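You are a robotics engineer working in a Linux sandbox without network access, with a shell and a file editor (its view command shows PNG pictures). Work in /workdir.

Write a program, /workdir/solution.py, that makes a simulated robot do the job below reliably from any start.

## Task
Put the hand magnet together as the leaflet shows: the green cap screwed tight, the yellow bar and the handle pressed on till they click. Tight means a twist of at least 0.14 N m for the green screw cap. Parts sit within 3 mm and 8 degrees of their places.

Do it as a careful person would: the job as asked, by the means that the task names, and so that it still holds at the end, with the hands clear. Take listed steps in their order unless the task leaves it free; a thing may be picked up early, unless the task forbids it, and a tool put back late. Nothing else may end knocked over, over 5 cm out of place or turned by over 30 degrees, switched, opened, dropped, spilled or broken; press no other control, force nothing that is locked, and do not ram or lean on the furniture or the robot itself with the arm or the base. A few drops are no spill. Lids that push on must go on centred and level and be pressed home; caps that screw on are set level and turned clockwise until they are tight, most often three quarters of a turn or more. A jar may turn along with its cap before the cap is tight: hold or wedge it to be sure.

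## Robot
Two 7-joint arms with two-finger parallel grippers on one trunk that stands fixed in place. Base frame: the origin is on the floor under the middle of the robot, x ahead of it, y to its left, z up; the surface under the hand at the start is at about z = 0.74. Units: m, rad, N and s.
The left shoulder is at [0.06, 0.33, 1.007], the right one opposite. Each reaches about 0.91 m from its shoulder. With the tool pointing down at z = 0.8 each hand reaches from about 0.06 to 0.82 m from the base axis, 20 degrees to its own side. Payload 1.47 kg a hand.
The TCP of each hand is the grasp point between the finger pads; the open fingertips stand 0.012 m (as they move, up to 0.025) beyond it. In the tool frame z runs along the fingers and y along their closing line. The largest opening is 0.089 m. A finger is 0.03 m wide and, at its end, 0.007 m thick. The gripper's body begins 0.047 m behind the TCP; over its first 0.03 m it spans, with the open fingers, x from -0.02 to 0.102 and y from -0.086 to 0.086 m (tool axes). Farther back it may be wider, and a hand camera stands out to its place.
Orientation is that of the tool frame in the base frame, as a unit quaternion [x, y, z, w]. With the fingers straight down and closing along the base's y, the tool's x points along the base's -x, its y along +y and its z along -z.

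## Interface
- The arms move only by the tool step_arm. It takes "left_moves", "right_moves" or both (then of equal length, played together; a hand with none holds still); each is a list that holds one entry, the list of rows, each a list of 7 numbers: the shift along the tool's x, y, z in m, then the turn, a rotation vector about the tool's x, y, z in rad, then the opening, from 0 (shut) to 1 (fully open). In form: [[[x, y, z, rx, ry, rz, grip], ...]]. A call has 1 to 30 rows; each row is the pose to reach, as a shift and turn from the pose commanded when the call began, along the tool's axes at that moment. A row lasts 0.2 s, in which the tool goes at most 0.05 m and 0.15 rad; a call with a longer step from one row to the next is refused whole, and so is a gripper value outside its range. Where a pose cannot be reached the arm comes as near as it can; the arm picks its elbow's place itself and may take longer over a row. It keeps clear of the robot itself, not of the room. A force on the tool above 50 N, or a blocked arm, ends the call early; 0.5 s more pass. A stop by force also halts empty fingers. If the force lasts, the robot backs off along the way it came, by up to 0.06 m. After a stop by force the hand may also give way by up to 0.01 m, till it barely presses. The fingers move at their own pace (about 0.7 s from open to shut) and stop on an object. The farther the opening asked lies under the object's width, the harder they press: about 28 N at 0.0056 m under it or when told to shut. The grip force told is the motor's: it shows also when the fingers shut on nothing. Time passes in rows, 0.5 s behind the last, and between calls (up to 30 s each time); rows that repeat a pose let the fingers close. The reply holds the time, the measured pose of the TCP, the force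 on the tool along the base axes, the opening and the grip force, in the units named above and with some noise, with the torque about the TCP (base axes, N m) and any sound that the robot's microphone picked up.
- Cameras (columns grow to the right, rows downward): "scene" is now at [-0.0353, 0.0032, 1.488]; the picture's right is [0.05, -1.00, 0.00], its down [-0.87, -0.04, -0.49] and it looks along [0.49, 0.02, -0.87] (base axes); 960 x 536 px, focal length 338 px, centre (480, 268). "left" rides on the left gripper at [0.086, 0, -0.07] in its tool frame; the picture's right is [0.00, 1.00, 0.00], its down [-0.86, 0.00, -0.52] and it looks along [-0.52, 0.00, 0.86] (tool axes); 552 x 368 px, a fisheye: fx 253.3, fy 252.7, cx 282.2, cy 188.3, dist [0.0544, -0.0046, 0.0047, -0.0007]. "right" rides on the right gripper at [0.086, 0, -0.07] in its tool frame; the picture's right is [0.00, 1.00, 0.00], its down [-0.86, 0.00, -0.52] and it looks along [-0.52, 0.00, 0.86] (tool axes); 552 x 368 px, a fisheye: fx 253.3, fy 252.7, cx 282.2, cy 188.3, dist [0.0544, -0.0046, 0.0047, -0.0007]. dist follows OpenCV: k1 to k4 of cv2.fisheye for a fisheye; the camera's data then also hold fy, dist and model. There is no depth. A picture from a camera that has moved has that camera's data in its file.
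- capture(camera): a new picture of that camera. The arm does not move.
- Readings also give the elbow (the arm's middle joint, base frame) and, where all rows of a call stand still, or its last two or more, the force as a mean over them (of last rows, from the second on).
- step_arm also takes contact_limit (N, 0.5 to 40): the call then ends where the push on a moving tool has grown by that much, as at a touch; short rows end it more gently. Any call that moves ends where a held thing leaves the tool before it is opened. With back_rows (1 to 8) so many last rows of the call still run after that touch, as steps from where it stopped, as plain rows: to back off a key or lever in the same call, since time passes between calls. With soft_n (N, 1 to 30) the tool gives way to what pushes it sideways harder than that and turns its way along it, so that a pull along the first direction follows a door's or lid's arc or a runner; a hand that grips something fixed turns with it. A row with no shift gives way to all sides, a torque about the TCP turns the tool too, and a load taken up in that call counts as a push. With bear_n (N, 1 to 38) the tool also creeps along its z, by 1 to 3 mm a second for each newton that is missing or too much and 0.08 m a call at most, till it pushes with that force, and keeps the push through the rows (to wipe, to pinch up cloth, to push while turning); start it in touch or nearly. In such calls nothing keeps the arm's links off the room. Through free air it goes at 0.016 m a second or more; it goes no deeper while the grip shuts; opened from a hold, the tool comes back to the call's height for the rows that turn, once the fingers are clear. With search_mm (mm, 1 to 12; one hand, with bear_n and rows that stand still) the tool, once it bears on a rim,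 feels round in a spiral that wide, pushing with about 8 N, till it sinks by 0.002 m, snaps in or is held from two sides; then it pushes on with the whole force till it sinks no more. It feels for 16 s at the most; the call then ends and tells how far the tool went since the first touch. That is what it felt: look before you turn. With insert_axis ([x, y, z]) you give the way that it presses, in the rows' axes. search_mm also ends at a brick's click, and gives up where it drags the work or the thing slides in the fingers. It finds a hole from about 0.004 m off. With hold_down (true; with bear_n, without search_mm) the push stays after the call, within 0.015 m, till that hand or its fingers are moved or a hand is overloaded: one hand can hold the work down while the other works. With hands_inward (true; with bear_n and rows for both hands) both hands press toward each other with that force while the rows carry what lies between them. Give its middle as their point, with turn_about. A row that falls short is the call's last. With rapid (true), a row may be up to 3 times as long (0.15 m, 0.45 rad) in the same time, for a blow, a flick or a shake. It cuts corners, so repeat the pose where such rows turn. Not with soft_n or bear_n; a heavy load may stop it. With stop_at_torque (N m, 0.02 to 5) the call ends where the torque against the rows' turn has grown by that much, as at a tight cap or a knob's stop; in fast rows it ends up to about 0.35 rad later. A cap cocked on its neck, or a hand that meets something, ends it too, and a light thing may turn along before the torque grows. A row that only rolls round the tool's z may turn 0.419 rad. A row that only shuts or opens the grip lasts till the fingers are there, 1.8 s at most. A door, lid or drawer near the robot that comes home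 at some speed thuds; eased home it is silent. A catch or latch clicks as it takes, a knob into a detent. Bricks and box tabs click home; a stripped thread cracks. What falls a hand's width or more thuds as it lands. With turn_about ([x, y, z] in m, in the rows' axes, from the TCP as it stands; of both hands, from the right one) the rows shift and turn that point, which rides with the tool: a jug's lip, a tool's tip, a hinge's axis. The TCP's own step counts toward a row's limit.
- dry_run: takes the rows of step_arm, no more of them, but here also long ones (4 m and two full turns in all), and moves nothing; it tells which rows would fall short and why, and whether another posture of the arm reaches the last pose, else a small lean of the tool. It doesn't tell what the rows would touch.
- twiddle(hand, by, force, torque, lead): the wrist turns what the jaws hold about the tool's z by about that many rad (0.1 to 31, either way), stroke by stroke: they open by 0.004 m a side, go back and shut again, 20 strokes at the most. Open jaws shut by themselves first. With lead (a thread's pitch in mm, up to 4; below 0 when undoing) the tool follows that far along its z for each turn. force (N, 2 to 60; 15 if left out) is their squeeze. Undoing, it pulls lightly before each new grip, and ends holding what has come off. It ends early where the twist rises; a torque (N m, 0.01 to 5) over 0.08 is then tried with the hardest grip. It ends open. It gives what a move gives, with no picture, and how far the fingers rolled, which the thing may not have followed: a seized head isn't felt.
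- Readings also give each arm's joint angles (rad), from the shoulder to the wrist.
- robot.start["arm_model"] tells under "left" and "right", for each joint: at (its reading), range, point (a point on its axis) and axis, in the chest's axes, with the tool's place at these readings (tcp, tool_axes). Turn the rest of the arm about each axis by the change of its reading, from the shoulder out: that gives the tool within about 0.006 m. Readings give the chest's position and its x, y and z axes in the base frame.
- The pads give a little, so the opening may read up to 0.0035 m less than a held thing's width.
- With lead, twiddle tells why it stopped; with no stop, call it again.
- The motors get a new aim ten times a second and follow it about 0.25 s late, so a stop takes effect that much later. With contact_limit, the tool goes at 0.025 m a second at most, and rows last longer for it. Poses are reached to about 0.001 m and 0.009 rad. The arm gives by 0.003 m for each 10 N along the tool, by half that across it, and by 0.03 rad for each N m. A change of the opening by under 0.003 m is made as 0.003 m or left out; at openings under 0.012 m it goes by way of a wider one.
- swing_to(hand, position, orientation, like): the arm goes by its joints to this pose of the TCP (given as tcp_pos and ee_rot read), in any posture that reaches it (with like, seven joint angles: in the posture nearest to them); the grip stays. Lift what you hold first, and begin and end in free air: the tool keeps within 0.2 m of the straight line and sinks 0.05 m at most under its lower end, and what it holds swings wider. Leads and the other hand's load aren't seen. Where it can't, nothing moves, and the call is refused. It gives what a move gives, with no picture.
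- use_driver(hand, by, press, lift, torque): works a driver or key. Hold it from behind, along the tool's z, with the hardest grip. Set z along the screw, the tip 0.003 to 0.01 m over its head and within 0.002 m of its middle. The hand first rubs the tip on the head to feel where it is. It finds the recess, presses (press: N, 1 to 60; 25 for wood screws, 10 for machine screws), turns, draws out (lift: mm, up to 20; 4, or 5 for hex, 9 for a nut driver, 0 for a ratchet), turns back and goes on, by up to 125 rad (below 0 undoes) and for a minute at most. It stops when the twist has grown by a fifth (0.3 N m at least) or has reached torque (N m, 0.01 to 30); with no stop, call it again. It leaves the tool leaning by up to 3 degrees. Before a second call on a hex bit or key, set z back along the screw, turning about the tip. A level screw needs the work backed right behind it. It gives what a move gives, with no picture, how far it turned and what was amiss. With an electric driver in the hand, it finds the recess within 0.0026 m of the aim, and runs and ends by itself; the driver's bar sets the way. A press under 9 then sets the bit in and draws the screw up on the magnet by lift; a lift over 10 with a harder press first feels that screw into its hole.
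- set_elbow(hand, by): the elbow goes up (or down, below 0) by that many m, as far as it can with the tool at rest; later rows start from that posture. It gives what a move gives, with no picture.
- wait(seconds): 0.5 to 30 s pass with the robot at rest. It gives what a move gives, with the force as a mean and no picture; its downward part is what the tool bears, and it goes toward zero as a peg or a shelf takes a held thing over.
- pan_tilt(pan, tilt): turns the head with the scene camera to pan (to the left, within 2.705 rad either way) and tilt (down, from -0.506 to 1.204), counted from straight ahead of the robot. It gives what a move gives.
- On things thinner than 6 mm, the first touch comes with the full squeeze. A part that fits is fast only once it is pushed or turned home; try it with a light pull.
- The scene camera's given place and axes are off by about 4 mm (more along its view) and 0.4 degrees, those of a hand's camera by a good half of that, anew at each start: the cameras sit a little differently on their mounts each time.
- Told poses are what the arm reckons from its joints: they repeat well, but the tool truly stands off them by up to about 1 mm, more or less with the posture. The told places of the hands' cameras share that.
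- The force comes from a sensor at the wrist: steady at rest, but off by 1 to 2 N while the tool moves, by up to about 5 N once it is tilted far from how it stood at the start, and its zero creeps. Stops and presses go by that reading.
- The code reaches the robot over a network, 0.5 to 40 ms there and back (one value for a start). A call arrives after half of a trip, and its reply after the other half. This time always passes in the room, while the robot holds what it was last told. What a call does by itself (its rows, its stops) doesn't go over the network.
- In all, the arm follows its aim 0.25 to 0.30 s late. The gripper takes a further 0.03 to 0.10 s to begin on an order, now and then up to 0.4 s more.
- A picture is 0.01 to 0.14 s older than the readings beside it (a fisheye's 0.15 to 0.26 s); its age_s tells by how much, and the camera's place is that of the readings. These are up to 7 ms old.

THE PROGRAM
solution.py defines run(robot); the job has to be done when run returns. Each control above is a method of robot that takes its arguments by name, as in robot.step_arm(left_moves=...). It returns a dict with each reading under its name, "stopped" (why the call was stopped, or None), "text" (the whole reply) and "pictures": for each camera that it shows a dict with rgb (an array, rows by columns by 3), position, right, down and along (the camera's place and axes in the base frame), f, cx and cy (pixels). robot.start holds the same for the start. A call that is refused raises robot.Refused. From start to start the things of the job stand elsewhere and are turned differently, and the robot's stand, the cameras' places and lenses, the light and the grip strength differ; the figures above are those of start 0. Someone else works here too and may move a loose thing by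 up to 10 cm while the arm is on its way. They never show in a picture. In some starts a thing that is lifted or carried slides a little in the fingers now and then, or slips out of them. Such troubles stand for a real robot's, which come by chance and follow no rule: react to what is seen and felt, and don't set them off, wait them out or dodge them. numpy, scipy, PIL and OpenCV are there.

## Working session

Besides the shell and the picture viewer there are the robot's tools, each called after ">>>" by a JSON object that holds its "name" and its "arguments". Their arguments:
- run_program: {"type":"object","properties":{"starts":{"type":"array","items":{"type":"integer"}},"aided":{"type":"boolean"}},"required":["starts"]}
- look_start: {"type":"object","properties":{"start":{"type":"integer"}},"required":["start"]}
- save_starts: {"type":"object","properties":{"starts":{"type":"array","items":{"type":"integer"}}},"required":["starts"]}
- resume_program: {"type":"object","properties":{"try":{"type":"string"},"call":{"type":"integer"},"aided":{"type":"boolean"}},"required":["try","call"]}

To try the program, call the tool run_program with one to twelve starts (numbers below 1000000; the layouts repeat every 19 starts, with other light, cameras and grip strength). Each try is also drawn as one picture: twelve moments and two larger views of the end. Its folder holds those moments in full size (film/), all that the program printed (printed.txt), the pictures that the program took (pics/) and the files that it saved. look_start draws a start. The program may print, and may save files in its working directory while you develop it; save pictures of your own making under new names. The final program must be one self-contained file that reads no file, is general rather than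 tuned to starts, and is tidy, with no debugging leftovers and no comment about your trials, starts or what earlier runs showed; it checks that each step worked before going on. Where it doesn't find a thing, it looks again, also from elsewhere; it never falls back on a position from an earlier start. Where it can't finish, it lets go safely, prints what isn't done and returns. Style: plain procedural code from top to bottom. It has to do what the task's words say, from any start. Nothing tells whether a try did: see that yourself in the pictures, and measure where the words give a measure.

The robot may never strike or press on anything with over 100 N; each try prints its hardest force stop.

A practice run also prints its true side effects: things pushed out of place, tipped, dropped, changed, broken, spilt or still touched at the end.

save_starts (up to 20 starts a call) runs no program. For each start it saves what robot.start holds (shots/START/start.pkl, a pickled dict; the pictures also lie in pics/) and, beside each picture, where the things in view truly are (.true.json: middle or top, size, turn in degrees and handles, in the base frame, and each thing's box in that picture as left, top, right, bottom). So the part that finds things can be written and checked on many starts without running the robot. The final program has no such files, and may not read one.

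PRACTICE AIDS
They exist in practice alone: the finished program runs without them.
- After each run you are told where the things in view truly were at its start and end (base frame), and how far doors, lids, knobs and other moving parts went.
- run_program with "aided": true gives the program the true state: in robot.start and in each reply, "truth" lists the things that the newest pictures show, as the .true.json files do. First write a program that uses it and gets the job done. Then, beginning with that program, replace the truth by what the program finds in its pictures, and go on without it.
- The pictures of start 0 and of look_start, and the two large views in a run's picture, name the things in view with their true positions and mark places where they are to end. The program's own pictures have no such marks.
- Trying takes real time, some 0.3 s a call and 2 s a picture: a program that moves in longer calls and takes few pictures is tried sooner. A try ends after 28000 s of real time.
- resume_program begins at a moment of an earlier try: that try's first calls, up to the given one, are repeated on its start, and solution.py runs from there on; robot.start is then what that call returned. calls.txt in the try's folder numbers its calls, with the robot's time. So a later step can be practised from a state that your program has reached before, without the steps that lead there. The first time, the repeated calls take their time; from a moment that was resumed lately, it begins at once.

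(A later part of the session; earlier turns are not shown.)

```bash
cd /workdir && ls runs | tail -20 && python digest.py 021 | head -200
```

```text
019_start46
019_start47
020_start39
020_start48
020_start49
020_start50
020_start51
020_start52
020_start53
020_start54
020_start55
020_start56
021_start48
021_start49
021_start50
021_start51
021_start53
021_start54
021_start55
021_start56
--- 48 layout 10
   s:cap.80 s:han.67 s:rod.72 s:bar.65 s:mag.86 s:buf.78 s:spr.75
   ROD@37 [l 0/0] t789 sit.54
   FLIPCAP@64 [r 60/60 aside] s:cap.56 flipped_cap
   CAP@99 [l 60/120 aside] s:cap.65 [r 60/120 aside] s:cap.64 [r 60/120 aside] s:cap.65 [r 60/120 aside] s:cap.64 [r 60/120 aside] s:cap.65 [r 60/120 aside] s:cap.64 [r 60/120 aside] s:cap.64 [r 60/120 aside] s:cap.65 [r 60/120 aside] s:cap.64 [r 60/120 aside] s:cap.64 [r 60/120 aside] s:cap.64 [r 60/120 aside] s:cap.64 [r 60/120 aside] s:cap.65 [r 60/120 aside] s:cap.64 [r 60/120 aside] RuntimeError: END1150s
--- 49 layout 11
   s:cap.82 s:han.66 s:rod.70 s:bar.73 s:mag.88 s:buf.88 s:spr.69
   ROD@37 [l 53/45] t789 sit.56
   FLIPCAP@66 [r 60/60 aside] s:cap.64 flipped_cap
   CAP@101 [r 60/120 aside] s:cap.63 [r 60/120 aside] s:cap.64 [r 60/120 aside] s:cap.64 [r 60/120 aside] s:cap.64 [l 60/120 aside] s:cap.64 [r 60/120 aside] s:cap.64 [l 60/120 aside] s:cap.64 [l 56/120 aside] s:cap.59 [r 60/120 aside] s:cap.63 [r 60/120 aside] s:cap.64 [r 60/120 aside] s:cap.64 [r 60/120 aside] s:cap.65 [r 60/120 aside] s:cap.57 [l 60/120 aside] s:cap.64 [l 60/120 aside] RuntimeError: END1178s
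--- 50 layout 12
   s:cap.83 s:han.25 s:rod.85 s:bar.71 s:mag.86 s:buf.76 s:spr.70
   ROD@37 s:han.69 s:han.72 [l 0/0] t788 sit.57
   FLIPCAP@94 [r 60/60 aside] s:cap.57 [r 63/45 aside] there.35 s:cap.64 flipped_cap
   CAP@157 [r 60/120 aside] s:cap.65 [r 60/120 aside] s:cap.64 [r 60/120 aside] s:cap.64 [r 60/120 aside] s:cap.66 [r 60/120 aside] s:cap.65 [r 60/120 aside] s:cap.65 [r 60/120 aside] s:cap.66 [r 60/120 aside] s:cap.64 [r 60/120 aside] s:cap.65 [r 60/120 aside] s:cap.65 [r 60/120 aside] s:cap.65 [r 60/120 aside] s:cap.66 [r 60/120 aside] s:cap.65 [r 60/120 aside] s:cap.65 [r 60/120 aside] RuntimeError: END1233s
--- 51 layout 13
   s:cap.74 s:han.62 s:rod.75 s:bar.58 s:mag.82 s:buf.91 s:spr.62
   ROD@35 [l 0/0] t788 sit.44
   FLIPCAP@62 [r 60/60 aside] s:cap.59 flipped_cap
   CAP@97 [r 60/120 aside] s:cap.59 [r 60/120 aside] s:cap.53 [r 16/15] there.30 there.22 s:cap.52 [r 16/15] there.32 there.29 s:cap.35 s:cap.16 s:cap.51 s:cap.45 s:cap.15 s:cap.06 s:cap.38 s:cap.33 s:cap.51 [l 17/0] there.39 there.30 s:cap.52 [r 18/0] there.35 there.29 s:cap.34 s:cap.13 s:cap.50 s:cap.36 s:cap.12 s:cap.05 s:cap.38 s:cap.33 s:cap.51 [r 16/15] there.30 s:cap.51 [r 16/15] there.30 s:cap.44 s:cap.16 s:cap.47 s:cap.35 s:cap.17 s:cap.05 s:cap.40 s:cap.32 s:cap.51 [r 16/15] there.31 there.29 s:cap.57 [r 60/120 aside] s:cap.51 [r 60/120 aside] nb:han.24 s:cap.51 [l 17/0] there.40 there.32 s:cap.61 NOPLAN s:cap.61 NOPLAN s:cap.45 s:cap.29 s:cap.45 s:cap.46 [r 8/15] nb:han.23 there.33 nb:han.17 there.31 RuntimeError: END1454s
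--- 53 layout 15
   s:cap.75 s:han.64 s:rod.62 s:bar.61 s:mag.76 s:buf.80 s:spr.41
   ROD@36 s:spr.39 s:spr.58 [l 0/0] STOP(in row 4 (left hand): the held thing left the tool; the commanded pose) LOST s:rod.62 [l 0/0] t789 sit.44
   FLIPCAP@117 [r 60/60 aside] s:cap.60 flipped_cap
   CAP@151 [r 60/120 aside] s:cap.61 [r 60/120 aside] s:cap.52 [l 12/30] there.40 there.33 s:cap.61 [r 60/120 aside] s:cap.61 [r 60/120 aside] s:cap.60 [r 60/120 aside] s:cap.63 [r 60/120 aside] s:cap.61 [r 60/120 aside] s:cap.63 [r 60/120 aside] s:cap.57 [r 60/120 aside] s:cap.61 [r 60/120 aside] s:cap.61 [r 60/120 aside] s:cap.61 [r 60/120 aside] s:cap.60 [l 60/120 aside] s:cap.55 [r 60/120 aside] RuntimeError: END1220s
--- 54 layout 16
   s:cap.77 s:han.64 s:rod.82 s:bar.49 s:mag.87 s:buf.82 s:spr.58
   ROD@35 [l 0/0] t788 sit.55
   FLIPCAP@62 [r 60/60 aside] s:cap.60 flipped_cap
   CAP@97 [r 60/120 aside] s:cap.57 [r 60/120 aside] s:cap.52 [r 12/15] there.37 there.31 s:cap.52 [l 18/0] there.28 s:cap.61 [r 60/120 aside] s:cap.54 [r 60/120 aside] s:cap.61 [r 60/120 aside] s:cap.58 [r 60/120 aside] s:cap.54 [r 18/0] there.36 there.30 s:cap.61 [r 60/120 aside] s:cap.61 [r 60/120 aside] s:cap.61 [r 60/120 aside] s:cap.52 [r 12/15] there.34 there.28 s:cap.35 s:cap.54 s:cap.36 s:cap.50 s:cap.36 s:cap.40 s:cap.17 s:cap.44 s:cap.49 s:cap.42 s:cap.54 [r 18/0] there.37 there.30 s:cap.53 [r 9/15] there.35 there.28 RuntimeError: END1207s
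--- 55 layout 17
   s:cap.79 s:han.71 s:rod.82 s:bar.68 s:mag.89 s:buf.84 s:spr.58
   ROD@36 [r 0/0] t789 sit.53
   FLIPCAP@61 [l 60/60 aside] s:cap.63 flipped_cap
   CAP@95 [l 60/120 aside] s:cap.64 [l 60/120 aside] s:cap.62 [r 60/120 aside] s:cap.62 [r 53/135 aside] s:cap.60 [r 60/120 aside] s:cap.61 [r 53/120 aside] REFUSED REFUSED REFUSED REFUSED gap-0.980_right_[_0.35_-0.05_0.86] gap-0.980_right_[0.46_0.28_0.86] gap-0.980_right_[_0.35_-0.08_0.86] gap-0.980_right_[0.35_0.04_0.86] gap-0.980_right_[0.35_0.07_0.86] gap-0.980_right_[0.43_0.27_0.86] gap-0.980_right_[0.34_0.27_0.86] gap-0.980_right_[_0.37_-0.07_0.81] s:cap.61 [r 60/120 aside] s:cap.64 [l 60/120 aside] s:cap.65 [l 60/120 aside] s:cap.60 [r 60/120 aside] s:cap.62 [r 53/120 aside] s:cap.77 [l 8/0] t807 sit.73 cap815./0.9 TQ cap811.3/1.0
   FLIPBAR@531 NOPLAN [l 0/0 aside] s:bar.55 NOPLAN [l 10/30 aside] there.31 s:bar.64 NOPLAN [r 3/30 aside] there.40 s:bar.57 NOPLAN [r 4/30 aside] notflipped_bar
   BAR@637 s:bar.66 [l 18/15] hand0.21/0.55 replan3 goal.25 t853 THUD sit.19 s:bar.67 [l 0/90] t858 t857 t858 t850 sit.65 h90 h0 SNAP24 END1554s
--- 56 layout 18
   s:cap.75 s:han.70 s:rod.81 s:bar.39 s:mag.81 s:buf.79 s:spr.65
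   ROD@39 s:bar.01 s:bar.39 s:bar.46 s:bar.61 [l 15/15] t788 sit.43
   FLIPCAP@124 [r 61/60 aside] s:cap.64 flipped_cap
   CAP@162 [r 60/120 aside] s:cap.63 [r 66/120 aside] s:cap.57 [r 60/120 aside] s:cap.63 [r 53/135 aside] s:cap.64 [r 60/120 aside] s:cap.63 [r 53/135 aside] s:cap.63 [r 60/120 aside] s:cap.62 [r 53/135 aside] s:cap.63 [l 60/120 aside] s:cap.62 [l 60/120 aside] s:cap.65 [r 60/120 aside] s:cap.63 [r 53/135 aside] s:cap.62 [l 60/120 aside] REFUSED s:cap.63 [r 60/120 aside] s:cap.64 [r 60/120 aside] RuntimeError: END1228s
```

```bash
cd /workdir && wc -l src/*.py && cat src/70_job.py
```

```text
  149 src/10_geometry.py
   83 src/20_models.py
  264 src/30_vision.py
  203 src/40_motion.py
  180 src/50_looking.py
  179 src/60_planning.py
  394 src/70_job.py
 1452 total
# ---------------------------------------------------------------- taking and setting parts

ORDER = ("rod", "magnet", "buffer", "spring", "cap", "bar", "handle")
AS_TAKEN = (0.0004, 0.002, 0.0004, 0.002, 0.012, 0.001)
AS_SLID = (0.003, 0.001, 0.003, 0.01, 0.1, 0.005)
AS_KNOWN = (0.0005, 0.0005, 1e-6, 1e-6, 1e-6, 1e-6)
ON_CAN = (0.003, 0.003, 0.003, 0.03, 0.03, 0.1)
SET_ON = (0.002, 0.002, 0.0005, 0.01, 0.01, 0.1)
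INNER = ("magnet", "buffer", "spring")
CAP_WIDTH = 0.0527
EMPTY = 0.002
TIGHT = 0.18
MAGNET_DARK = -1.38  # the can is darker inside than this only while the magnet is uppermost

# Height of the top over the foot, width there, and how far down the fingers take it to turn it.
TOPS = dict(bar=(0.02, 0.0166, 0.008), handle=(0.114, 0.0174, 0.014))

# Offsets of the aim, toward the camera and across, for when a part meets the work.
OFFSETS = np.array([(0, 0), (0, 0), (1, 0), (-1, 0), (0, 1), (0, -1), (2, 0), (-2, 0),
                    (1.3, 1.3), (-1.3, -1.3), (-1.3, 1.3), (1.3, -1.3), (3, 0), (-3, 0)]) * 0.0011


def holding(plan):
    return -0.004 < reading(plan["side"], "opening") - plan["width"] < 0.003


def let_go(side, width):
    """Opens the fingers a little and draws the hand back along them."""
    set_fingers(side, width + LOOSENING)
    hands[side]["load"] = []
    glide(side, backed_off(tool(side))[0], pace=0.012)


def take(name, plan):
    """Grips a part where it lies; tells whether the hand has it."""
    side = plan["side"]
    make_way(side)
    set_fingers(side, plan["opening"])
    if not (travel(side, backed_off(where[name] @ plan["grasp"])[0], plan["joints"]) and still_there(name, look(side))):
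        return False
    glide(side, where[name] @ plan["grasp"], pace=0.003, contact_limit=4)
    if still_there(name, look(side)) and alike(tool(side), where[name] @ plan["grasp"], 0.004, 4):
        offset = (np.linalg.inv(where[name] @ plan["grasp"]) @ tool(side))[:3, 3]
        glide(side, tool(side) @ pose(-offset * Y))
        set_fingers(side, 0)
        forget(name, doubted=reading(side, "opening") < EMPTY)
        if holding(plan):
            plan.update(grasp=plan["grasp"] @ pose(offset * (X + Z)), taken=tool(side))
            hands[side]["load"] = placed(MODELS[name]["solids"], np.linalg.inv(plan["grasp"]))
            return True
    elif name in where:
        forget(name)
    let_go(side, plan["opening"] - LOOSENING)
    return False


def put_down(side):
    """Lowers the hand's load till it touches, or till the hand's body nearly does, and lets go."""
    width = float(reading(side, "opening"))
    load, body = (carry(tool(side), skin(solids, 0.005))[:, 2].min()
                  for solids in (hands[side]["load"], hand_body(width) + CAMERA_BODY))
    way = max(TABLE_Z - 0.003 - load, BOARD_Z + 0.005 - body)
    glide(side, nudged(tool(side), way * Z), pace=0.002, contact_limit=3)
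    let_go(side, width)


def lay_aside(name, plan):
    """Lays a held part down on a free piece of the board, or else back where it lay."""
    side = plan["side"]
    for T, joints in free_places(name, plan) + [(plan["taken"], plan["joints"])]:
        if travel(side, nudged(T, 0.025 * Z), joints) or reading(side, "opening") < EMPTY:
            break
    last_seen[name] = carry(tool(side) @ np.linalg.inv(plan["grasp"]), MODELS[name]["middle"])
    if reading(side, "opening") > EMPTY:
        put_down(side)
    hands[side]["load"] = []


def make_room(name):
    """Lays aside the nearest loose part beside one that the hand can't get at; failing that,
    it doubts what it saw."""
    gaps = {other: distance_to(placed(MODELS[other]["solids"], where[other]))(middle_of(name)[None])[0]
            for other in ORDER if other not in (name, *fitted)}
    for other in sorted(gaps, key=gaps.get):
        plan = gaps[other] < 0.08 and plan_for(other, [], False)
        if plan:
            log_plan(other, plan)  #DEV
            if take(other, plan):
                lay_aside(other, plan)
            return
    forget(name, doubted=True)


def receiver(name):
    """The thing that a part goes on or into, and the middle of its top."""
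    goal = dict(rod="can", handle="cap").get(name, "rod")
    return goal, carry(where[goal], Z * MODELS[goal]["skin"][:, 2].max())


def beside_load(name, side, T):
    """T, shifted so that the held part doesn't hide the thing that it goes on."""
    toward = unit((carry(T, EYE) - receiver(name)[1]) * (X + Y))
    for shift in (0, 0.012, 0.024, 0.036, -0.03, -0.06):
        sight = np.linspace(carry(T, EYE) + shift * toward, receiver(name)[1], 40)
        if distance_to(placed(hands[side]["load"], nudged(T, shift * toward)))(sight).min() > 0.005:
            return nudged(T, shift * toward)
    return T


def in_hand(name, plan, view):
    """Score and pose of a held part: as the plan has it, unless a slide in the fingers fits the
    picture clearly better. A spring's coils offer edges all over, so there it takes more."""
    model, cover, T = MODELS[name], bench(), tool(plan["side"]) @ np.linalg.inv(plan["grasp"])
    axes = pose(carry(T, plan["point"]), turn_of(tool(plan["side"])))
    twist = (X if name == "handle" else Y) * min(0.3, 0.012 / model["extent"])
    kept = fit(model, T, [view], AS_TAKEN, cover, axes, (3, 2, 1.5, 1))
    finds = [(edge_score(model, kept, [view], cover), 0, kept)]
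    for x, z, sign in itertools.product((0, -0.005, 0.005), (0, 0.005, 0.01), (0, -1, 1)):
        slid = axes @ pose((x, 0, z), sign * twist)
        U = fit(model, slid @ np.linalg.inv(axes) @ T, [view], AS_SLID, cover, slid)
        way = np.linalg.norm(carry(U, model["skin"]) - carry(kept, model["skin"]), axis=1).mean()
        handicap = (0.04 + 0.16 * ramp(way, 0, 0.012)) * (2.5 if name == "spring" else 1)
        finds.append((edge_score(model, U, [view], cover), handicap, U))
    score, _, U = max(finds, key=lambda find: find[0] - find[1])
    log("in hand", name, np.round([finds[0][0], score], 2), log_way(np.linalg.inv(axes) @ U @ np.linalg.inv(T) @ axes))  #DEV
    log_part("held", name, U)  #DEV
    return score, U


def take_aim(name, plan):
    """Holds the part upright over the can and looks; where it has slid far, the plan is made anew.
    Gives the tool's pose in the part's frame and how far off the can's axis the part has to
    go, or None if it can't go on from this grip."""
    side, goal = plan["side"], receiver(name)[0]
    for _ in range(4):
        above = beside_load(name, side, on_can(HEIGHTS[name]["look"], plan["heading"]) @ plan["grasp"])
        if plan["merit"] < HOPELESS or not approach(side, above, plan["set_joints"]) or not holding(plan):
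            return None
        view = look(side)
        score, T = in_hand(name, plan, view)
        if score < 0.3:
            return None
        grasp = np.linalg.inv(T) @ tool(side)
        hands[side]["load"] = placed(MODELS[name]["solids"], np.linalg.inv(grasp))
        if alike(grasp, plan["grasp"], 0.006, 5):
            cover = bench(goal) + placed(MODELS[name]["solids"], T)
            seen = fit(MODELS[goal], where[goal], [view], AS_KNOWN, cover, reaches=(3, 2, 1.5, 1))
            log_part("goal %.2f" % edge_score(MODELS[goal], seen, [view], cover), goal, seen)  #DEV
            if edge_score(MODELS[goal], seen, [view], cover) < 0.3:
                seen = where[goal]
            return grasp, (seen - where["can"])[:3, 3] * (X + Y)
        plan.update(with_setting(name, dict(plan, grasp=grasp, merit=0)))
        log("NOTE replan%.0f" % plan["merit"])  #DEV
    return None


def set_on(name, plan):
    """Takes the held part to the can and lowers it into place; tells whether it went on."""
    side, heights = plan["side"], HEIGHTS[name]
    for ahead, across in OFFSETS:
        aim = take_aim(name, plan)
        if aim is None:
            return False
        (grasp, aside), low = aim, release_height(name, dict(plan, grasp=aim[0]))
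        centred = on_can(0, plan["heading"]) @ grasp
        sideways = unit(np.cross(Z, carry(centred, EYE) - on_can(0)[:3, 3]))
        shift = aside + ahead * np.cross(sideways, Z) + across * sideways
        free = (glide(side, nudged(centred, shift + heights["look"] * Z))
                and glide(side, nudged(centred, shift + (heights["entry"] + 0.015) * Z), 0.005, contact_limit=4)
                and glide(side, nudged(centred, shift + max(low, heights["on"] - 0.012) * Z), 0.0015, contact_limit=3))
        foot = (tool(side) @ np.linalg.inv(grasp))[2, 3]
        log("thread", name, ahead, across, "foot %.4f low %.4f" % (foot, low))  #DEV
        if not holding(plan):
            return False
        if foot < heights["on"]:
            if free:
                glide(side, nudged(centred, shift * (name not in INNER) + low * Z), 0.002, contact_limit=3)
            return True
        glide(side, nudged(centred, shift + heights["look"] * Z), 0.015)
    return False


def colour_at(view, colour, points):
    return np.median(sample(view["colours"][colour], project(view, points)[None]))


def seated(name, plan):
    """Looks at the can from above; tells whether the part has come to its seat there."""
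    side, seat = plan["side"], on_can(HEIGHTS[name]["seat"], plan["heading"])
    make_way(side)
    set_fingers(side, 0.066)
    go_to(side, wound_back(side, on_can(0.98 if name == "handle" else 0.92) @ DOWN, 4.5 * (name == "cap")))
    view = look(side)
    score, T = refit(name, seat, [view], ON_CAN)
    log_part("sitting %.2f" % score, name, T)  #DEV
    there = score > (0.3 if name == "rod" else 0.42) and alike(T, seat, 0.011, 20)
    if name in ("magnet", "buffer"):
        shaft = where["rod"][:3, 3] + np.outer((0.04, 0.045, 0.05, 0.055), Z)
        mouth = carry(where["can"], skin([disc(61, 62, 14, 12)], 0.004))
        there = (colour_at(view, "brightness", mouth) < MAGNET_DARK) == (name == "magnet")
        log("ring", name, colour_at(view, "yellow", shaft), colour_at(view, "yellow", mouth), colour_at(view, "brightness", mouth))  #DEV
        if colour_at(view, "yellow", shaft) < 0.3:
            where[name] = refit(name, on_can(BOARD_Z + 0.064), [view], ON_CAN)[1]
            return False
    if there:
        where[name] = seat if name in INNER else pose((*T[:2, 3], seat[2, 3]), turn_of(T) * Z)
        if name in ("rod", "cap", *INNER):
            where["rod"] = fit(MODELS["rod"], where["rod"], [view], UPRIGHT, bench("rod"))
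    return there


def bear(side, force, shift=(0, 0, 0)):
    """Pushes along the fingers with this force, and keeps pushing after the call."""
    return send(side, [[*(shift @ tool(side)[:3, :3]), 0, 0, 0]] * 8, bear_n=force)


def roll(side, angle, pace, **options):
    count = int(np.ceil(abs(angle) / pace))
    return send(side, np.outer(np.arange(1, count + 1) / count, [0, 0, 0, 0, 0, angle]), **options)


def over_cap(side):
    """Looks at the cap from above; gives its pose and the tool's pose for a stroke on it."""
    above = wound_back(side, where["cap"] @ pose(Z * 0.06) @ DOWN, 4.5)
    set_fingers(side, CAP_WIDTH + 0.014)
    go_to(side, above)
    score, cap = refit("cap", where["cap"], [look(side)], ON_CAN)
    log_part("over %.2f" % score, "cap", cap)  #DEV
    where["cap"] = pose((*cap[:2, 3], HEIGHTS["cap"]["seat"]))
    return cap, pose(cap[:3, 3] + Z * (0.0045 + tip_reach(CAP_WIDTH)), turn_of(above))


def cap_stroke(side, grip):
    """Turns the cap clockwise, bearing down so that the can can't turn along; tells whether it got tight."""
    glide(side, grip, pace=0.004, contact_limit=4)
    set_fingers(side, 0)
    rest, twist, turn = reading(side, "wrist_torque")[2], 0, 0
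    bear(side, 30)
    while twist < TIGHT and turn < 4.4:
        left = TIGHT + 0.05 - (reading(side, "wrist_torque")[2] - rest)
        free = roll(side, 1.5, 0.1, bear_n=30, stop_at_torque=float(max(0.02, left)))
        twist, turn = reading(side, "wrist_torque")[2] - rest if free else TIGHT, turn + 1.5
    bear(side, 1)
    set_fingers(side, CAP_WIDTH + 0.014)
    return twist >= TIGHT


def screw_cap(side):
    """Screws the cap down; tells whether it is tight, level and at its seat."""
    cap, grip = over_cap(side)
    for _ in range(8):
        if not cap_stroke(side, grip):
            roll(side, -4.5, 0.4)
            grip[2, 3] = max(grip[2, 3] - 0.0014, HEIGHTS["cap"]["seat"] + 0.0045 + tip_reach(CAP_WIDTH))
            continue
        cap, grip = over_cap(side)
        if cap[2, 3] < HEIGHTS["cap"]["seat"] + 0.002 and cap[2, 2] > np.cos(np.radians(4)):
            return True
    return False


def turn_straight(name, side):
    """Turns the loosely set bar or handle along the board; tells whether it stands so."""
    top, width, depth = TOPS[name]
    for _ in range(4):
        heading = np.degrees(np.arctan2(where[name][1, 0], where[name][0, 0]))
        wrong = (final_heading() - heading + 90) % 180 - 90
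        log("heading", name, wrong)  #DEV
        if abs(wrong) < 2.5:
            return True
        grips = np.array([where[name] @ pose(Z * (top - depth + tip_reach(width))) @ turned(Z, flip) @ DOWN
                          for flip in (0, 180)])
        grip = grips[abs(postures(side, grips @ turned(Z, -wrong / 2))[0][:, 6]).argmin()]
        set_fingers(side, width + 0.02)
        go_to(side, nudged(grip, 0.03 * Z))
        seen = refit(name, where[name], [look(side)], SET_ON)[1]
        log_part("to turn", name, seen)  #DEV
        turn = np.degrees(turn_of(seen @ np.linalg.inv(where[name]))[2])
        grip = nudged(grip, (seen - where[name])[:3, 3] * (X + Y)) @ turned(Z, -turn)
        glide(side, grip, pace=0.003, contact_limit=3)
        set_fingers(side, width - 0.002)
        glide(side, grip @ turned(Z, turn - wrong))
        let_go(side, width + 0.012)
        seen = refit(name, nudged(seen, 0, Z * np.radians(wrong - turn)), [look(side)], SET_ON)[1]
        log_part("turned", name, seen)  #DEV
        where[name] = pose((*seen[:2, 3], HEIGHTS[name]["seat"]), turn_of(seen) * Z)
    return False


def press_home(name, side):
    """Presses on the bar or handle with shut fingers, harder and harder; tells whether it snapped."""
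    set_fingers(side, 0)
    presses = np.array([where[name] @ pose(Z * (TOPS[name][0] + tip_reach(0))) @ turned(Z, flip) @ DOWN
                        for flip in (0, 180)])
    press = presses[np.argmax(presses[:, :3, 0] @ tool(side)[:3, 0])]
    if not approach(side, nudged(press, 0.015 * Z)):
        return False
    glide(side, nudged(press, -0.006 * Z), pace=0.0015, contact_limit=2)
    touch, snaps = tool(side)[:3, 3], link["snaps"]
    for force in (10, 17, 24, 31, 38, 38):
        if link["snaps"] == snaps:
            bear(side, force, (touch - tool(side)[:3, 3] + 0.00015 * reading(side, "force")) * (X + Y))
    if link["snaps"] == snaps:
        send(side, np.outer((1, 2, 3, 3, 3), [0, 0, 0.001, 0, 0, 0]))
    glide(side, nudged(tool(side), 0.055 * Z), pace=0.005)
    return link["snaps"] > snaps


def click_on(name, side):
    """Sets the bar or handle straight and presses it home, looking afresh if it doesn't snap."""
    for _ in range(3):
        if turn_straight(name, side) and press_home(name, side):
            return True
        set_fingers(side, 0.05)
        seen = refit(name, where[name], [look(side)], SET_ON)[1]
        log_part("unsnapped", name, seen)  #DEV
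        where[name] = pose((*seen[:2, 3], HEIGHTS[name]["seat"]), turn_of(seen) * Z)
    return False


def deliver(name, plan):
    """Brings a held part to its seat, or else lays it aside; tells whether it is seated.
    A part that slips out is sought on the bench first, and then on the can."""
    side = plan["side"]
    if "heading" in plan and set_on(name, plan):
        last_seen[name] = on_can(0)[:3, 3]
        let_go(side, plan["width"])
        return seated(name, plan)
    if reading(side, "opening") > EMPTY:
        lay_aside(name, plan)
        return False
    hands[side]["load"], last_seen[name] = [], tool(side)[:3, 3]
    log("LOST", name, tool(side)[:3, 3])  #DEV
    search_from(last_seen[name])
    return name not in where and "heading" in plan and seated(name, plan)


def put_on(name):
    """Gets a part from the bench onto the can; gives the hand that did it. Where it lies
    too awkwardly for that, it is first laid elsewhere."""
    failed = []
    for _ in range(15):
        find_missing()
        plan = plan_for(name, failed, True) or plan_for(name, failed, False)
        log_plan(name, plan)  #DEV
        if plan is None:
            make_room(name)
            continue
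        grip = where[name] @ plan["grasp"]
        if not take(name, plan):
            failed.append(grip)
        elif deliver(name, plan):
            fitted.append(name)
            return plan["side"]
    raise RuntimeError(f"the {name} could not be put on")


def start_up(robot):
    link.update(robot=robot, reply=robot.start, snaps=0)
    for state in (where, fitted, last_seen, doubts):
        state.clear()
    for side, sign in (("left", 1), ("right", -1)):
        hands[side] = dict(model=robot.start["arm_model"][side], sign=sign, aim=told_tool(side), load=[],
                           chest=frame(*robot.start["chest axes"], robot.start["chest position"]),
                           width=float(reading(side, "opening")), fix=np.eye(4), drift=np.eye(4))


def fit_part(name):
    side = put_on(name)
    if name == "cap" and not screw_cap(side):
        raise RuntimeError("the cap did not get tight")
    if name in ("bar", "handle") and not click_on(name, side):
        raise RuntimeError(f"the {name} did not click")


def run(robot):
    start_up(robot)
    to_do = list(ORDER)
    try:
        if not restore(robot):  #DEV
            search_views(survey_board())  #UNDENT
        to_do = [name for name in ORDER if name not in fitted]  #DEV
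        while to_do:
            checkpoint(to_do[0])  #DEV
            fit_part(to_do[0])
            to_do.pop(0)
    except (RuntimeError, robot.Refused) as trouble:
        print(f"Not done: {', '.join(to_do)} ({trouble}).")
        log_trouble()  #DEV
    for side in hands:
        if hands[side]["load"]:
            put_down(side)
        park(side)
    log_end()  #DEV
```

```bash
cd /workdir && cat src/60_planning.py && cat src/40_motion.py
```

```text
# ---------------------------------------------------------------- planning how to take and set a part

ALL_ROUND = range(0, 360, 15)

# Where a part may be gripped: a frame on it, its width there, and the headings of the closing line.
HOLDS = dict(
    rod=[(pose(Z * height), 0.0076, ALL_ROUND) for height in (0.094, 0.082, 0.07)],
    magnet=[(pose(Z * 0.0062), 0.0378, ALL_ROUND)],
    buffer=[(pose(Z * 0.0048), 0.028, ALL_ROUND)],
    spring=[(pose(Z * 0.024), 0.0152, ALL_ROUND), (pose(Z * 0.017), 0.0152, ALL_ROUND),
            (pose(Z * 0.0167) @ turned(X, 90), 0.033, (0, 180))],
    cap=[(pose(Z * 0.0095), 0.0527, ALL_ROUND), (pose(Z * 0.001), 0.059, ALL_ROUND)],
    bar=[(pose(Z * 0.015), 0.0413, (90, 270)), (pose(Z * 0.015), 0.0166, (0, 180)),
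         (pose(Z * 0.0103) @ turned(X, 90), 0.0195, (0, 180))],
    handle=[(pose(Z * 0.1053) @ turned(Y, 90), 0.0174, range(0, 360, 10))])

# Heights of a part's foot over the board: where it is looked at before it goes on, where it can
# first meet the work, under which it is surely on, how low it is taken at most, and where it ends.
HEIGHTS = {name: dict(zip(("look", "entry", "on", "lowest", "seat"), BOARD_Z + np.array(mm) / 1e3))
           for name, mm in dict(rod=(88, 64, 52, 3, 6), magnet=(150, 110, 90, 56, 8.5),
                                buffer=(142, 110, 90, 56, 20.5), spring=(132, 110, 90, 40, 29.5),
                                cap=(178, 110, 67, 56, 54), bar=(132, 110, 105.5, 97, 101),
                                handle=(135, 71, 63, 52, 56)).items()}
TIPPING = dict(bar=72, cap=-122)  # degrees by which a part that lies upside down must be tipped
STAND_OFF = 0.045
LOOSENING = 0.008
HOPELESS = -50


def merit_of(plan):
    return plan["merit"]


def upside_down(T):
    return T[2, 2] < -0.5


def on_can(height, heading=0):
    """The upright pose on the can's axis at this height."""
    return pose((*where["can"][:2, 3], height)) @ turned(Z, heading)


def deepen(name, tools, width, opening):
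    """How deep the hold can lie between the pads for each tool pose; below 0 where they don't fit."""
    near = [solid for solid in bench(name) if distance_to([solid])(tools[:1, :3, 3])[0] < 0.08]
    ground = distance_to([solid for solid in near if solid.get("ground")] + TRUNK)
    things = distance_to([solid for solid in near if not solid.get("ground")] + TRUNK)
    own = distance_to(placed(MODELS[name]["solids"], where[name]))
    shut, wide = (skin(fingers(w), 0.005) - Z * tip_reach(width) for w in (width, opening))
    depth = np.full(len(tools), 0.012)
    for _ in range(5):
        inner, outer = (carry(tools, points) + (depth[:, None] * tools[:, :3, 2])[:, None] for points in (shut, wide))
        lack = -np.min([ground(inner).min(1) - 0.0012, ground(outer).min(1) - 0.0012, own(outer).min(1) - 0.0015,
                        own(inner).min(1) + 0.0008, things(outer).min(1) - 0.003], 0)
        depth -= np.maximum(lack, 0) / -tools[:, 2, 2]
    return np.where(lack < 0.0004, depth, -1)


def grasps(name):
    """The ways in which the fingers fit round a part as it lies, each with its merit for taking
    the part and its fitness for setting it on: from above, in the camera's sight. A cap that lies
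    upside down is best taken at a slant, which leaves the hand more way to tip it."""
    T, found = where[name], []
    for rank, (hold, width, headings) in enumerate(HOLDS[name]):
        tools = np.array([T @ hold @ turned(Z, heading) @ turned(Y, lean) @ DOWN
                          for heading in headings for lean in range(-180, 180, 15)])
        tools = tools[(tools[:, 2, 2] < (-0.4 if upside_down(T) else -0.5)) & (abs(tools[:, 2, 1]) < 0.65)]
        if not len(tools):
            continue
        slants = 4 * tools[:, 2, 2] + upside_down(T) * (20 * (1 - tools[:, 2, 0]) if name == "cap" else 3 * rank)
        best = np.argsort(slants + 1.5 * tools[:, :3, 2] @ T[:3, 2])[:80]
        tools, slants = tools[best], slants[best]
        sights = clear_sight(name, carry(tools, EYE - np.outer((0.015, 0.015 + STAND_OFF), Z))).min(1)
        for spare, aside in itertools.product((0.016, 0.008), (0, -0.008, 0.008, -0.012, 0.012)):
            shifted = tools @ pose(X * aside)
            depths = deepen(name, shifted, width, width + spare)
            merits = 3 * ramp(depths, 0, 0.007) - slants + 80 * spare - (aside / 0.011) ** 2 + 5 * sights
            for U, merit, depth in zip(shifted, merits, depths):
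                grasp = np.linalg.inv(T) @ U @ pose(Z * (depth - tip_reach(width)))
                unfit = (grasp[2, 2] > 0.3 or (name != "handle" and abs(grasp[2, 1]) > 0.5)
                         or (name == "rod" and grasp[2, 0] > 0.1) or (name == "cap" and rank > 0))
                fitness = 3 * ramp(unit(carry(grasp, EYE))[2], 0, 0.5) - 1.5 * grasp[2, 2] - 0.25 * rank - 100 * unfit
                if depth > 0.001:
                    found.append(dict(merit=merit, fitness=fitness, grasp=grasp, point=hold[:3, 3],
                                      width=width, opening=width + spare))
    return found


def release_height(name, plan):
    """How low a part can be taken before the opened hand comes near the can or the board."""
    points = carry(plan["grasp"], hand_skin(plan["width"] + LOOSENING))
    distance = distance_to(bench(*[part for part in HOLDS if part not in fitted]))
    for height in HEIGHTS[name]["lowest"] + np.arange(0, 0.06, 0.0015):
        if distance(carry(on_can(height, plan.get("heading", 0)), points)).min() > 0.002:
            break
    return height


def room_and_ease(side, tools, widths, solids, solids_for_fingers):
    """For rows of tool poses that are passed in turn: the joints for the first, and a merit
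    from the room round hand and arm and the ease of the posture, very low where it won't do."""
    distance = distance_to(solids)
    finger_distance = distance_to([solid for solid in solids_for_fingers if not solid.get("ground")])
    tips = np.array([skin(fingers(width), 0.006) for width in widths])
    body = np.array([skin(hand_body(width) + CAMERA_BODY, 0.015) for width in widths])
    (joints, cost), gap = postures(side, tools[:, 0]), np.ones(len(tools))
    for goals in tools.transpose(1, 0, 2, 3):
        reached, awkward = reach_for(side, goals, joints)
        cost = np.maximum(cost, awkward + 1e3 * (abs(reached - joints)[:, :6].max(1) > 1))
        gap = np.min([gap, finger_distance(carry(goals, tips)).min(1), distance(carry(goals, body)).min(1) - 0.003,
                      arm_clearance(side, reached, distance) / 2], 0)
    return joints, 2 * ramp(gap, 0, 0.012) - 0.3 * cost - 100 * (gap < 0.002)


def backed_off(T):
    return [T @ pose(-Z * back) for back in (STAND_OFF, STAND_OFF / 2, 0)]


def final_heading():
    """Bar and handle end up along the board's length."""
    return np.degrees(turn_of(where["board"])[2]) + 90


def with_setting(name, plan):
    """The plan with the best heading from which to set the part on the can."""
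    heights, headings = HEIGHTS[name], final_heading() + np.array(ALL_ROUND)
    low = max(release_height(name, plan), heights["seat"])
    tools = np.array([[on_can(heights["look"], heading) @ plan["grasp"],
                       *backed_off(on_can(low, heading) @ plan["grasp"])] for heading in headings])
    joints, merit = room_and_ease(plan["side"], tools, [plan["width"] + LOOSENING],
                                  obstacles(name), obstacles(name, "can", *fitted))
    merit += (name in ("bar", "handle")) * abs(np.cos(np.radians(ALL_ROUND)))
    best = merit.argmax()
    return dict(plan, heading=headings[best], set_joints=joints[best],
                merit=plan["merit"] + merit[best] - 100 * (low > heights["on"]) - 15 * (low - heights["seat"]))


def plan_for(name, failed, setting):
    """The best way to take a part, unlike the tool poses that failed, with the way to set it on
    the can if asked; or None."""
    options = [dict(plan, merit=plan["merit"] + setting * plan["fitness"]
                    - 2 * sum(alike(where[name] @ plan["grasp"], T, 0.008, 25) for T in failed))
               for plan in grasps(name)]
    options = sorted((plan for plan in options if plan["merit"] > HOPELESS), key=merit_of, reverse=True)
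    for start in range(0, min(len(options), 300), 50):
        batch, plans = options[start:start + 50], []
        tools = np.array([backed_off(where[name] @ plan["grasp"]) for plan in batch])
        for side in hands:
            joints, merits = room_and_ease(side, tools, [plan["opening"] for plan in batch], obstacles(), obstacles(name))
            takes = [dict(plan, side=side, joints=angles, merit=plan["merit"] + merit)
                     for plan, angles, merit in zip(batch, joints, merits) if merit > HOPELESS]
            plans += [with_setting(name, plan) if setting else plan for plan in sorted(takes, key=merit_of)[-3:]]
        if plans and max(map(merit_of, plans)) > HOPELESS:
            return max(plans, key=merit_of)
    return None


def free_places(name, plan):
    """The best tool poses, with their joints, for laying a held part on a free piece of the board:
    a quarter turn round from how it lay, and tipped so that it falls over if it lay upside down."""
    taken, headings = plan["taken"], (90, -90)
    if upside_down(taken @ np.linalg.inv(plan["grasp"])):
        lean = np.degrees(np.arcsin(taken[2, 0]))
        taken, headings = taken @ turned(Y, np.clip(lean + TIPPING.get(name, 0), -75, 75) - lean), range(0, 360, 45)
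    load = carry(np.linalg.inv(plan["grasp"]), MODELS[name]["skin"])
    spots = carry(where["board"], grid(np.linspace(-0.06, 0.06, 5), np.linspace(-0.2, 0.2, 15), 0)).reshape(-1, 3)
    tools = []
    for heading in headings:
        T = turned(Z, heading) @ taken
        points, body = carry(T, load), carry(T, skin(hand_body(plan["opening"]) + CAMERA_BODY, 0.015))
        foot = (points.min(0) + points.max(0)) / 2 * (X + Y) + min(points[:, 2].min(), body[:, 2].min() - 0.007) * Z
        tools += [pose(spot - foot) @ T for spot in spots]
    tools = np.array(tools)
    loads = carry(tools, load)
    room = distance_to(bench()[2:])(loads - (loads[..., 2].min(1) - BOARD_Z)[:, None, None] * Z).min(1)
    joints, merit = room_and_ease(plan["side"], np.array([backed_off(T) for T in tools]), [plan["opening"]],
                                  obstacles(), obstacles())
    merit += 6 * ramp(room, 0, 0.04) - 100 * (room < 0.003)
    return [(tools[k], joints[k]) for k in np.argsort(-merit)[:8] if merit[k] > HOPELESS]
# ---------------------------------------------------------------- arms

FULL_OPENING = 0.0889
DOWN = turned(Y, 180)
EASY_JOINTS = np.array([0.5, -0.3, 0, 2.1, 0, 1.2, 0])
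JOINT_WEIGHTS = np.array([0.3, 0.3, 1, 0.1, 0.3, 0.3, 0.02])
LONGEST_SWING = np.array([1, 1, 1, 1, 1, 1, 2.5])
LEAST_ELBOW_BEND = 0.6

link = {}    # the robot, its last reply and the snaps heard
hands = {}   # by side: the arm's model, the pose and opening last asked for, its load, its corrections
where = {}   # the poses of the things that have been found
fitted = []  # the parts that are on or in the can


def arm_poses(side, joints):
    """For rows of joint angles: the tool's poses, the joints' axes and points on these."""
    model = hands[side]["model"]
    T, axes, anchors = np.tile(hands[side]["chest"], (len(joints), 1, 1)), [], []
    for angles, at, axis, point in zip(joints.T, model["at"], model["axis"], model["point"]):
        step = np.tile(np.eye(4), (len(joints), 1, 1))
        step[:, :3, :3] = Rotation.from_rotvec(np.outer(angles - at, unit(np.array(axis)))).as_matrix()
        step[:, :3, 3] = point - step[:, :3, :3] @ point
        T = T @ step
        axes.append(T[:, :3, :3] @ axis)
        anchors.append(T[:, :3, :3] @ point + T[:, :3, 3])
    return T @ frame(*model["tool_axes"], model["tcp"]), np.stack(axes, 1), np.stack(anchors, 1)


def reach_for(side, goals, joints):
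    """Joint angles for each goal, found from these, and how awkward they are (huge if out of reach)."""
    low, high = np.array(hands[side]["model"]["range"]).T
    low[3] = LEAST_ELBOW_BEND
    for count in range(45):
        tools, axes, anchors = arm_poses(side, joints)
        error = np.c_[goals[:, :3, 3] - tools[:, :3, 3],
                      0.3 * turn_of(goals[:, :3, :3] @ tools[:, :3, :3].transpose(0, 2, 1))]
        J = np.concatenate([np.cross(axes, tools[:, None, :3, 3] - anchors), 0.3 * axes], 2)
        cramp = np.maximum(low + 0.45 - joints, 0) - np.maximum(joints - high + 0.45, 0)
        ease = (cramp - 0.3 * JOINT_WEIGHTS * (joints - EASY_JOINTS)) * (np.arange(7) < 6) * (count < 38)
        wanted = error[..., None] - J.transpose(0, 2, 1) @ ease[..., None]
        step = (J @ np.linalg.solve(J.transpose(0, 2, 1) @ J + 1e-4 * np.eye(6), wanted))[..., 0] + ease
        joints = joints + step / np.maximum(1, abs(step).max(1, keepdims=True) / 0.4)
        joints[:, :6] = np.clip(joints[:, :6], low[:6] + 0.05, high[:6] - 0.05)
        joints[:, 6] = (joints[:, 6] + np.pi) % (2 * np.pi) - np.pi
    return joints, (np.square(joints - EASY_JOINTS) @ JOINT_WEIGHTS + 30 * np.square(cramp).sum(1)
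                    + 1e3 * (np.linalg.norm(error, axis=1) > 0.002))


def postures(side, goals):
    """The easiest joint angles for each goal, and how awkward they are."""
    seeds = [[*EASY_JOINTS[:4], *wrist, 0] for wrist in ((0, 1.2), (1.3, 1), (-1.3, 1), (0, -0.6))]
    joints, cost = reach_for(side, np.repeat(goals, 4, 0), np.tile(seeds, (len(goals), 1)))
    best = 4 * np.arange(len(goals)) + cost.reshape(-1, 4).argmin(1)
    return joints[best], cost[best]


def wound_back(side, T, span):
    """T rolled about its z so that the wrist has room for a clockwise roll by span."""
    joints = postures(side, [T])[0][0]
    return T @ pose(turn=Z * (joints[6] * hands[side]["sign"] - span / 2))


def bench(*left_out):
    """The solids of the table and of all that is known to be on it."""
    return placed(TABLE, where["board"]) + [solid for name, T in where.items() if name not in left_out
                                            for solid in placed(MODELS[name]["solids"], T)]


def obstacles(*left_out):
    return bench(*left_out) + placed(LEAFLETS, where["board"]) + TRUNK if "board" in where else TRUNK


def arm_clearance(side, joints, distance):
    """For rows of joint angles, how far forearm and wrist stay from the obstacles."""
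    tools, _, anchors = arm_poses(side, joints)
    ends = np.stack([anchors[:, 3], anchors[:, 5], tools[:, :3, 3] - 0.25 * tools[:, :3, 2]], 1)
    share = np.linspace(0, 1, 10)[:, None, None, None]
    return distance(ends[:, :2] * share + ends[:, 1:] * (1 - share)).min((0, 2)) - 0.06


def hand_skin(width, load=()):
    return np.r_[skin([*fingers(width), *load], 0.006), skin(hand_body(width) + CAMERA_BODY, 0.015)]


def command(name, **arguments):
    link["reply"] = getattr(link["robot"], name)(**arguments)
    link["snaps"] += "snap" in str(link["reply"].get("heard"))
    log_call(name, arguments)  #DEV
    return link["reply"]


def reading(side, key):
    return np.array(link["reply"][f"{side}_{key}"])


def told_tool(side):
    return pose(reading(side, "tcp_pos"), Rotation.from_quat(reading(side, "ee_rot")).as_rotvec())


def tool(side):
    """The tool's pose, corrected by what its camera last saw of the board."""
    return hands[side]["drift"] @ told_tool(side)


def send(side, steps, **options):
    """Plays rows of shift and turn; tells whether they ran to their end."""
    hand, last = hands[side], np.array(steps[-1])
    rows = [[*map(float, step), min(1.0, hand["width"] / FULL_OPENING)] for step in steps]
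    stopped = command("step_arm", **{f"{side}_moves": [rows]}, **options)["stopped"]
    if stopped:
        last *= (np.linalg.inv(hand["aim"]) @ told_tool(side))[:3, 3] @ last[:3] / (last[:3] @ last[:3] + 1e-9)
    hand["aim"] = hand["aim"] @ pose(last[:3], last[3:])
    if "bear_n" in options or not alike(hand["aim"], told_tool(side), 0.002, 1.5):
        hand["aim"] = told_tool(side)
    return not stopped


def glide(side, T, pace=0.03, **options):
    """Moves the tool straight to T, by pace metres a row; tells whether it got there."""
    way = np.linalg.inv(hands[side]["drift"] @ hands[side]["aim"]) @ T
    if alike(way, np.eye(4), 0.0001, 0.05):
        return True
    count = int(min(30, 1 + max(np.linalg.norm(way[:3, 3]) / pace, np.linalg.norm(turn_of(way)) / 0.13)))
    steps = np.outer(np.arange(1, count + 1) / count, np.r_[way[:3, 3], turn_of(way)])
    return send(side, steps, **options) and alike(tool(side), T, 0.005, 3)


def set_fingers(side, width):
    if width != hands[side]["width"]:
        hands[side]["width"] = width
        send(side, np.zeros((2, 6)))


def swing(side, T, joints):
    """Takes the arm to T by its joints, or else straight; tells whether nothing stopped it."""
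    told = np.linalg.inv(hands[side]["drift"]) @ T
    try:
        command("swing_to", hand=side, position=told[:3, 3].tolist(), like=joints.tolist(),
                orientation=Rotation.from_matrix(told[:3, :3]).as_quat().tolist())
        hands[side]["aim"] = told if alike(told, told_tool(side), 0.002, 1.5) else told_tool(side)
    except link["robot"].Refused:
        log("REFUSED swing", side, T[:3, 3], joints, reading(side, "joint angles"), traceback.format_exc().splitlines()[-1])  #DEV
        glide(side, T)
    return not link["reply"]["stopped"]


def joint_path(corners, longest):
    """Rows of joint angles from the first corner on by way of the others, in steps no longer than given."""
    return np.vstack([np.linspace(a, b, 2 + int((abs(b - a) / longest).max()))[1:]
                      for a, b in zip(corners, corners[1:])])


def travel(side, goal, joints=None):
    """Takes the tool and its load up over everything, across and down; tells whether it got to
    the goal. Where no route has room, nothing moves."""
    points, distance = hand_skin(reading(side, "opening"), hands[side]["load"]), distance_to(obstacles())
    top = max([BOARD_Z + 0.07] + [carry(T, MODELS[name]["skin"])[:, 2].max() for name, T in where.items()])
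    seeds = np.array([reading(side, "joint angles"), postures(side, [goal])[0][0] if joints is None else joints])
    routes = []
    for level in top + np.array([0.03, 0.06, 0.1, 0.15]) + 0.1 * (len(where) < 4):
        ends = np.array([nudged(T, Z * max(0, level - carry(T, points)[:, 2].min())) for T in (tool(side), goal)])
        (begin, end), cost = reach_for(side, ends, seeds)
        for bend in (0, 0.3, 0.6, 0.9):
            corners = [begin, (begin + end) / 2 * (1 - bend) + EASY_JOINTS * bend, end] if bend else [begin, end]
            path = joint_path(corners, LONGEST_SWING / 10)
            gap = min(distance(carry(arm_poses(side, path)[0], points)).min(),
                      arm_clearance(side, path, distance).min())
            routes.append((min(gap, 0.02) - (cost.max() > 500), ends, joint_path(corners, LONGEST_SWING)))
    gap, ends, stops = max(routes, key=first)
    log("NOTE gap%.3f" % gap, side, goal[:3, 3]) if gap < 0.012 else None  #DEV
    if gap < 0.002:
        return False
    if not alike(ends[0], tool(side), 0.005, 3) and not glide(side, ends[0]) and link["reply"]["stopped"]:
        return False
    for T, joints in zip([*arm_poses(side, stops)[0][:-1], ends[1]], stops):
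        if not swing(side, T, joints):
            return False
    return alike(tool(side), ends[1], 0.02, 10) and glide(side, goal)


def approach(side, goal, joints=None):
    """Goes straight to a goal that is near, else over the top."""
    return glide(side, goal) if alike(tool(side), goal, 0.07, 20) else travel(side, goal, joints)


def go_to(side, goal):
    """Takes the empty hand to a place that the job can't do without."""
    if not (travel(side, goal) or travel(side, goal)):
        raise RuntimeError(f"the {side} arm found no free way")


def park(side):
    sign = hands[side]["sign"]
    goal = pose((0.22, 0.55 * sign, 1.02)) @ turned(Z, 90 * sign) @ DOWN
    if not alike(tool(side), goal, 0.03, 10):
        travel(side, goal)


def make_way(side):
    park("left" if side == "right" else "right")
```

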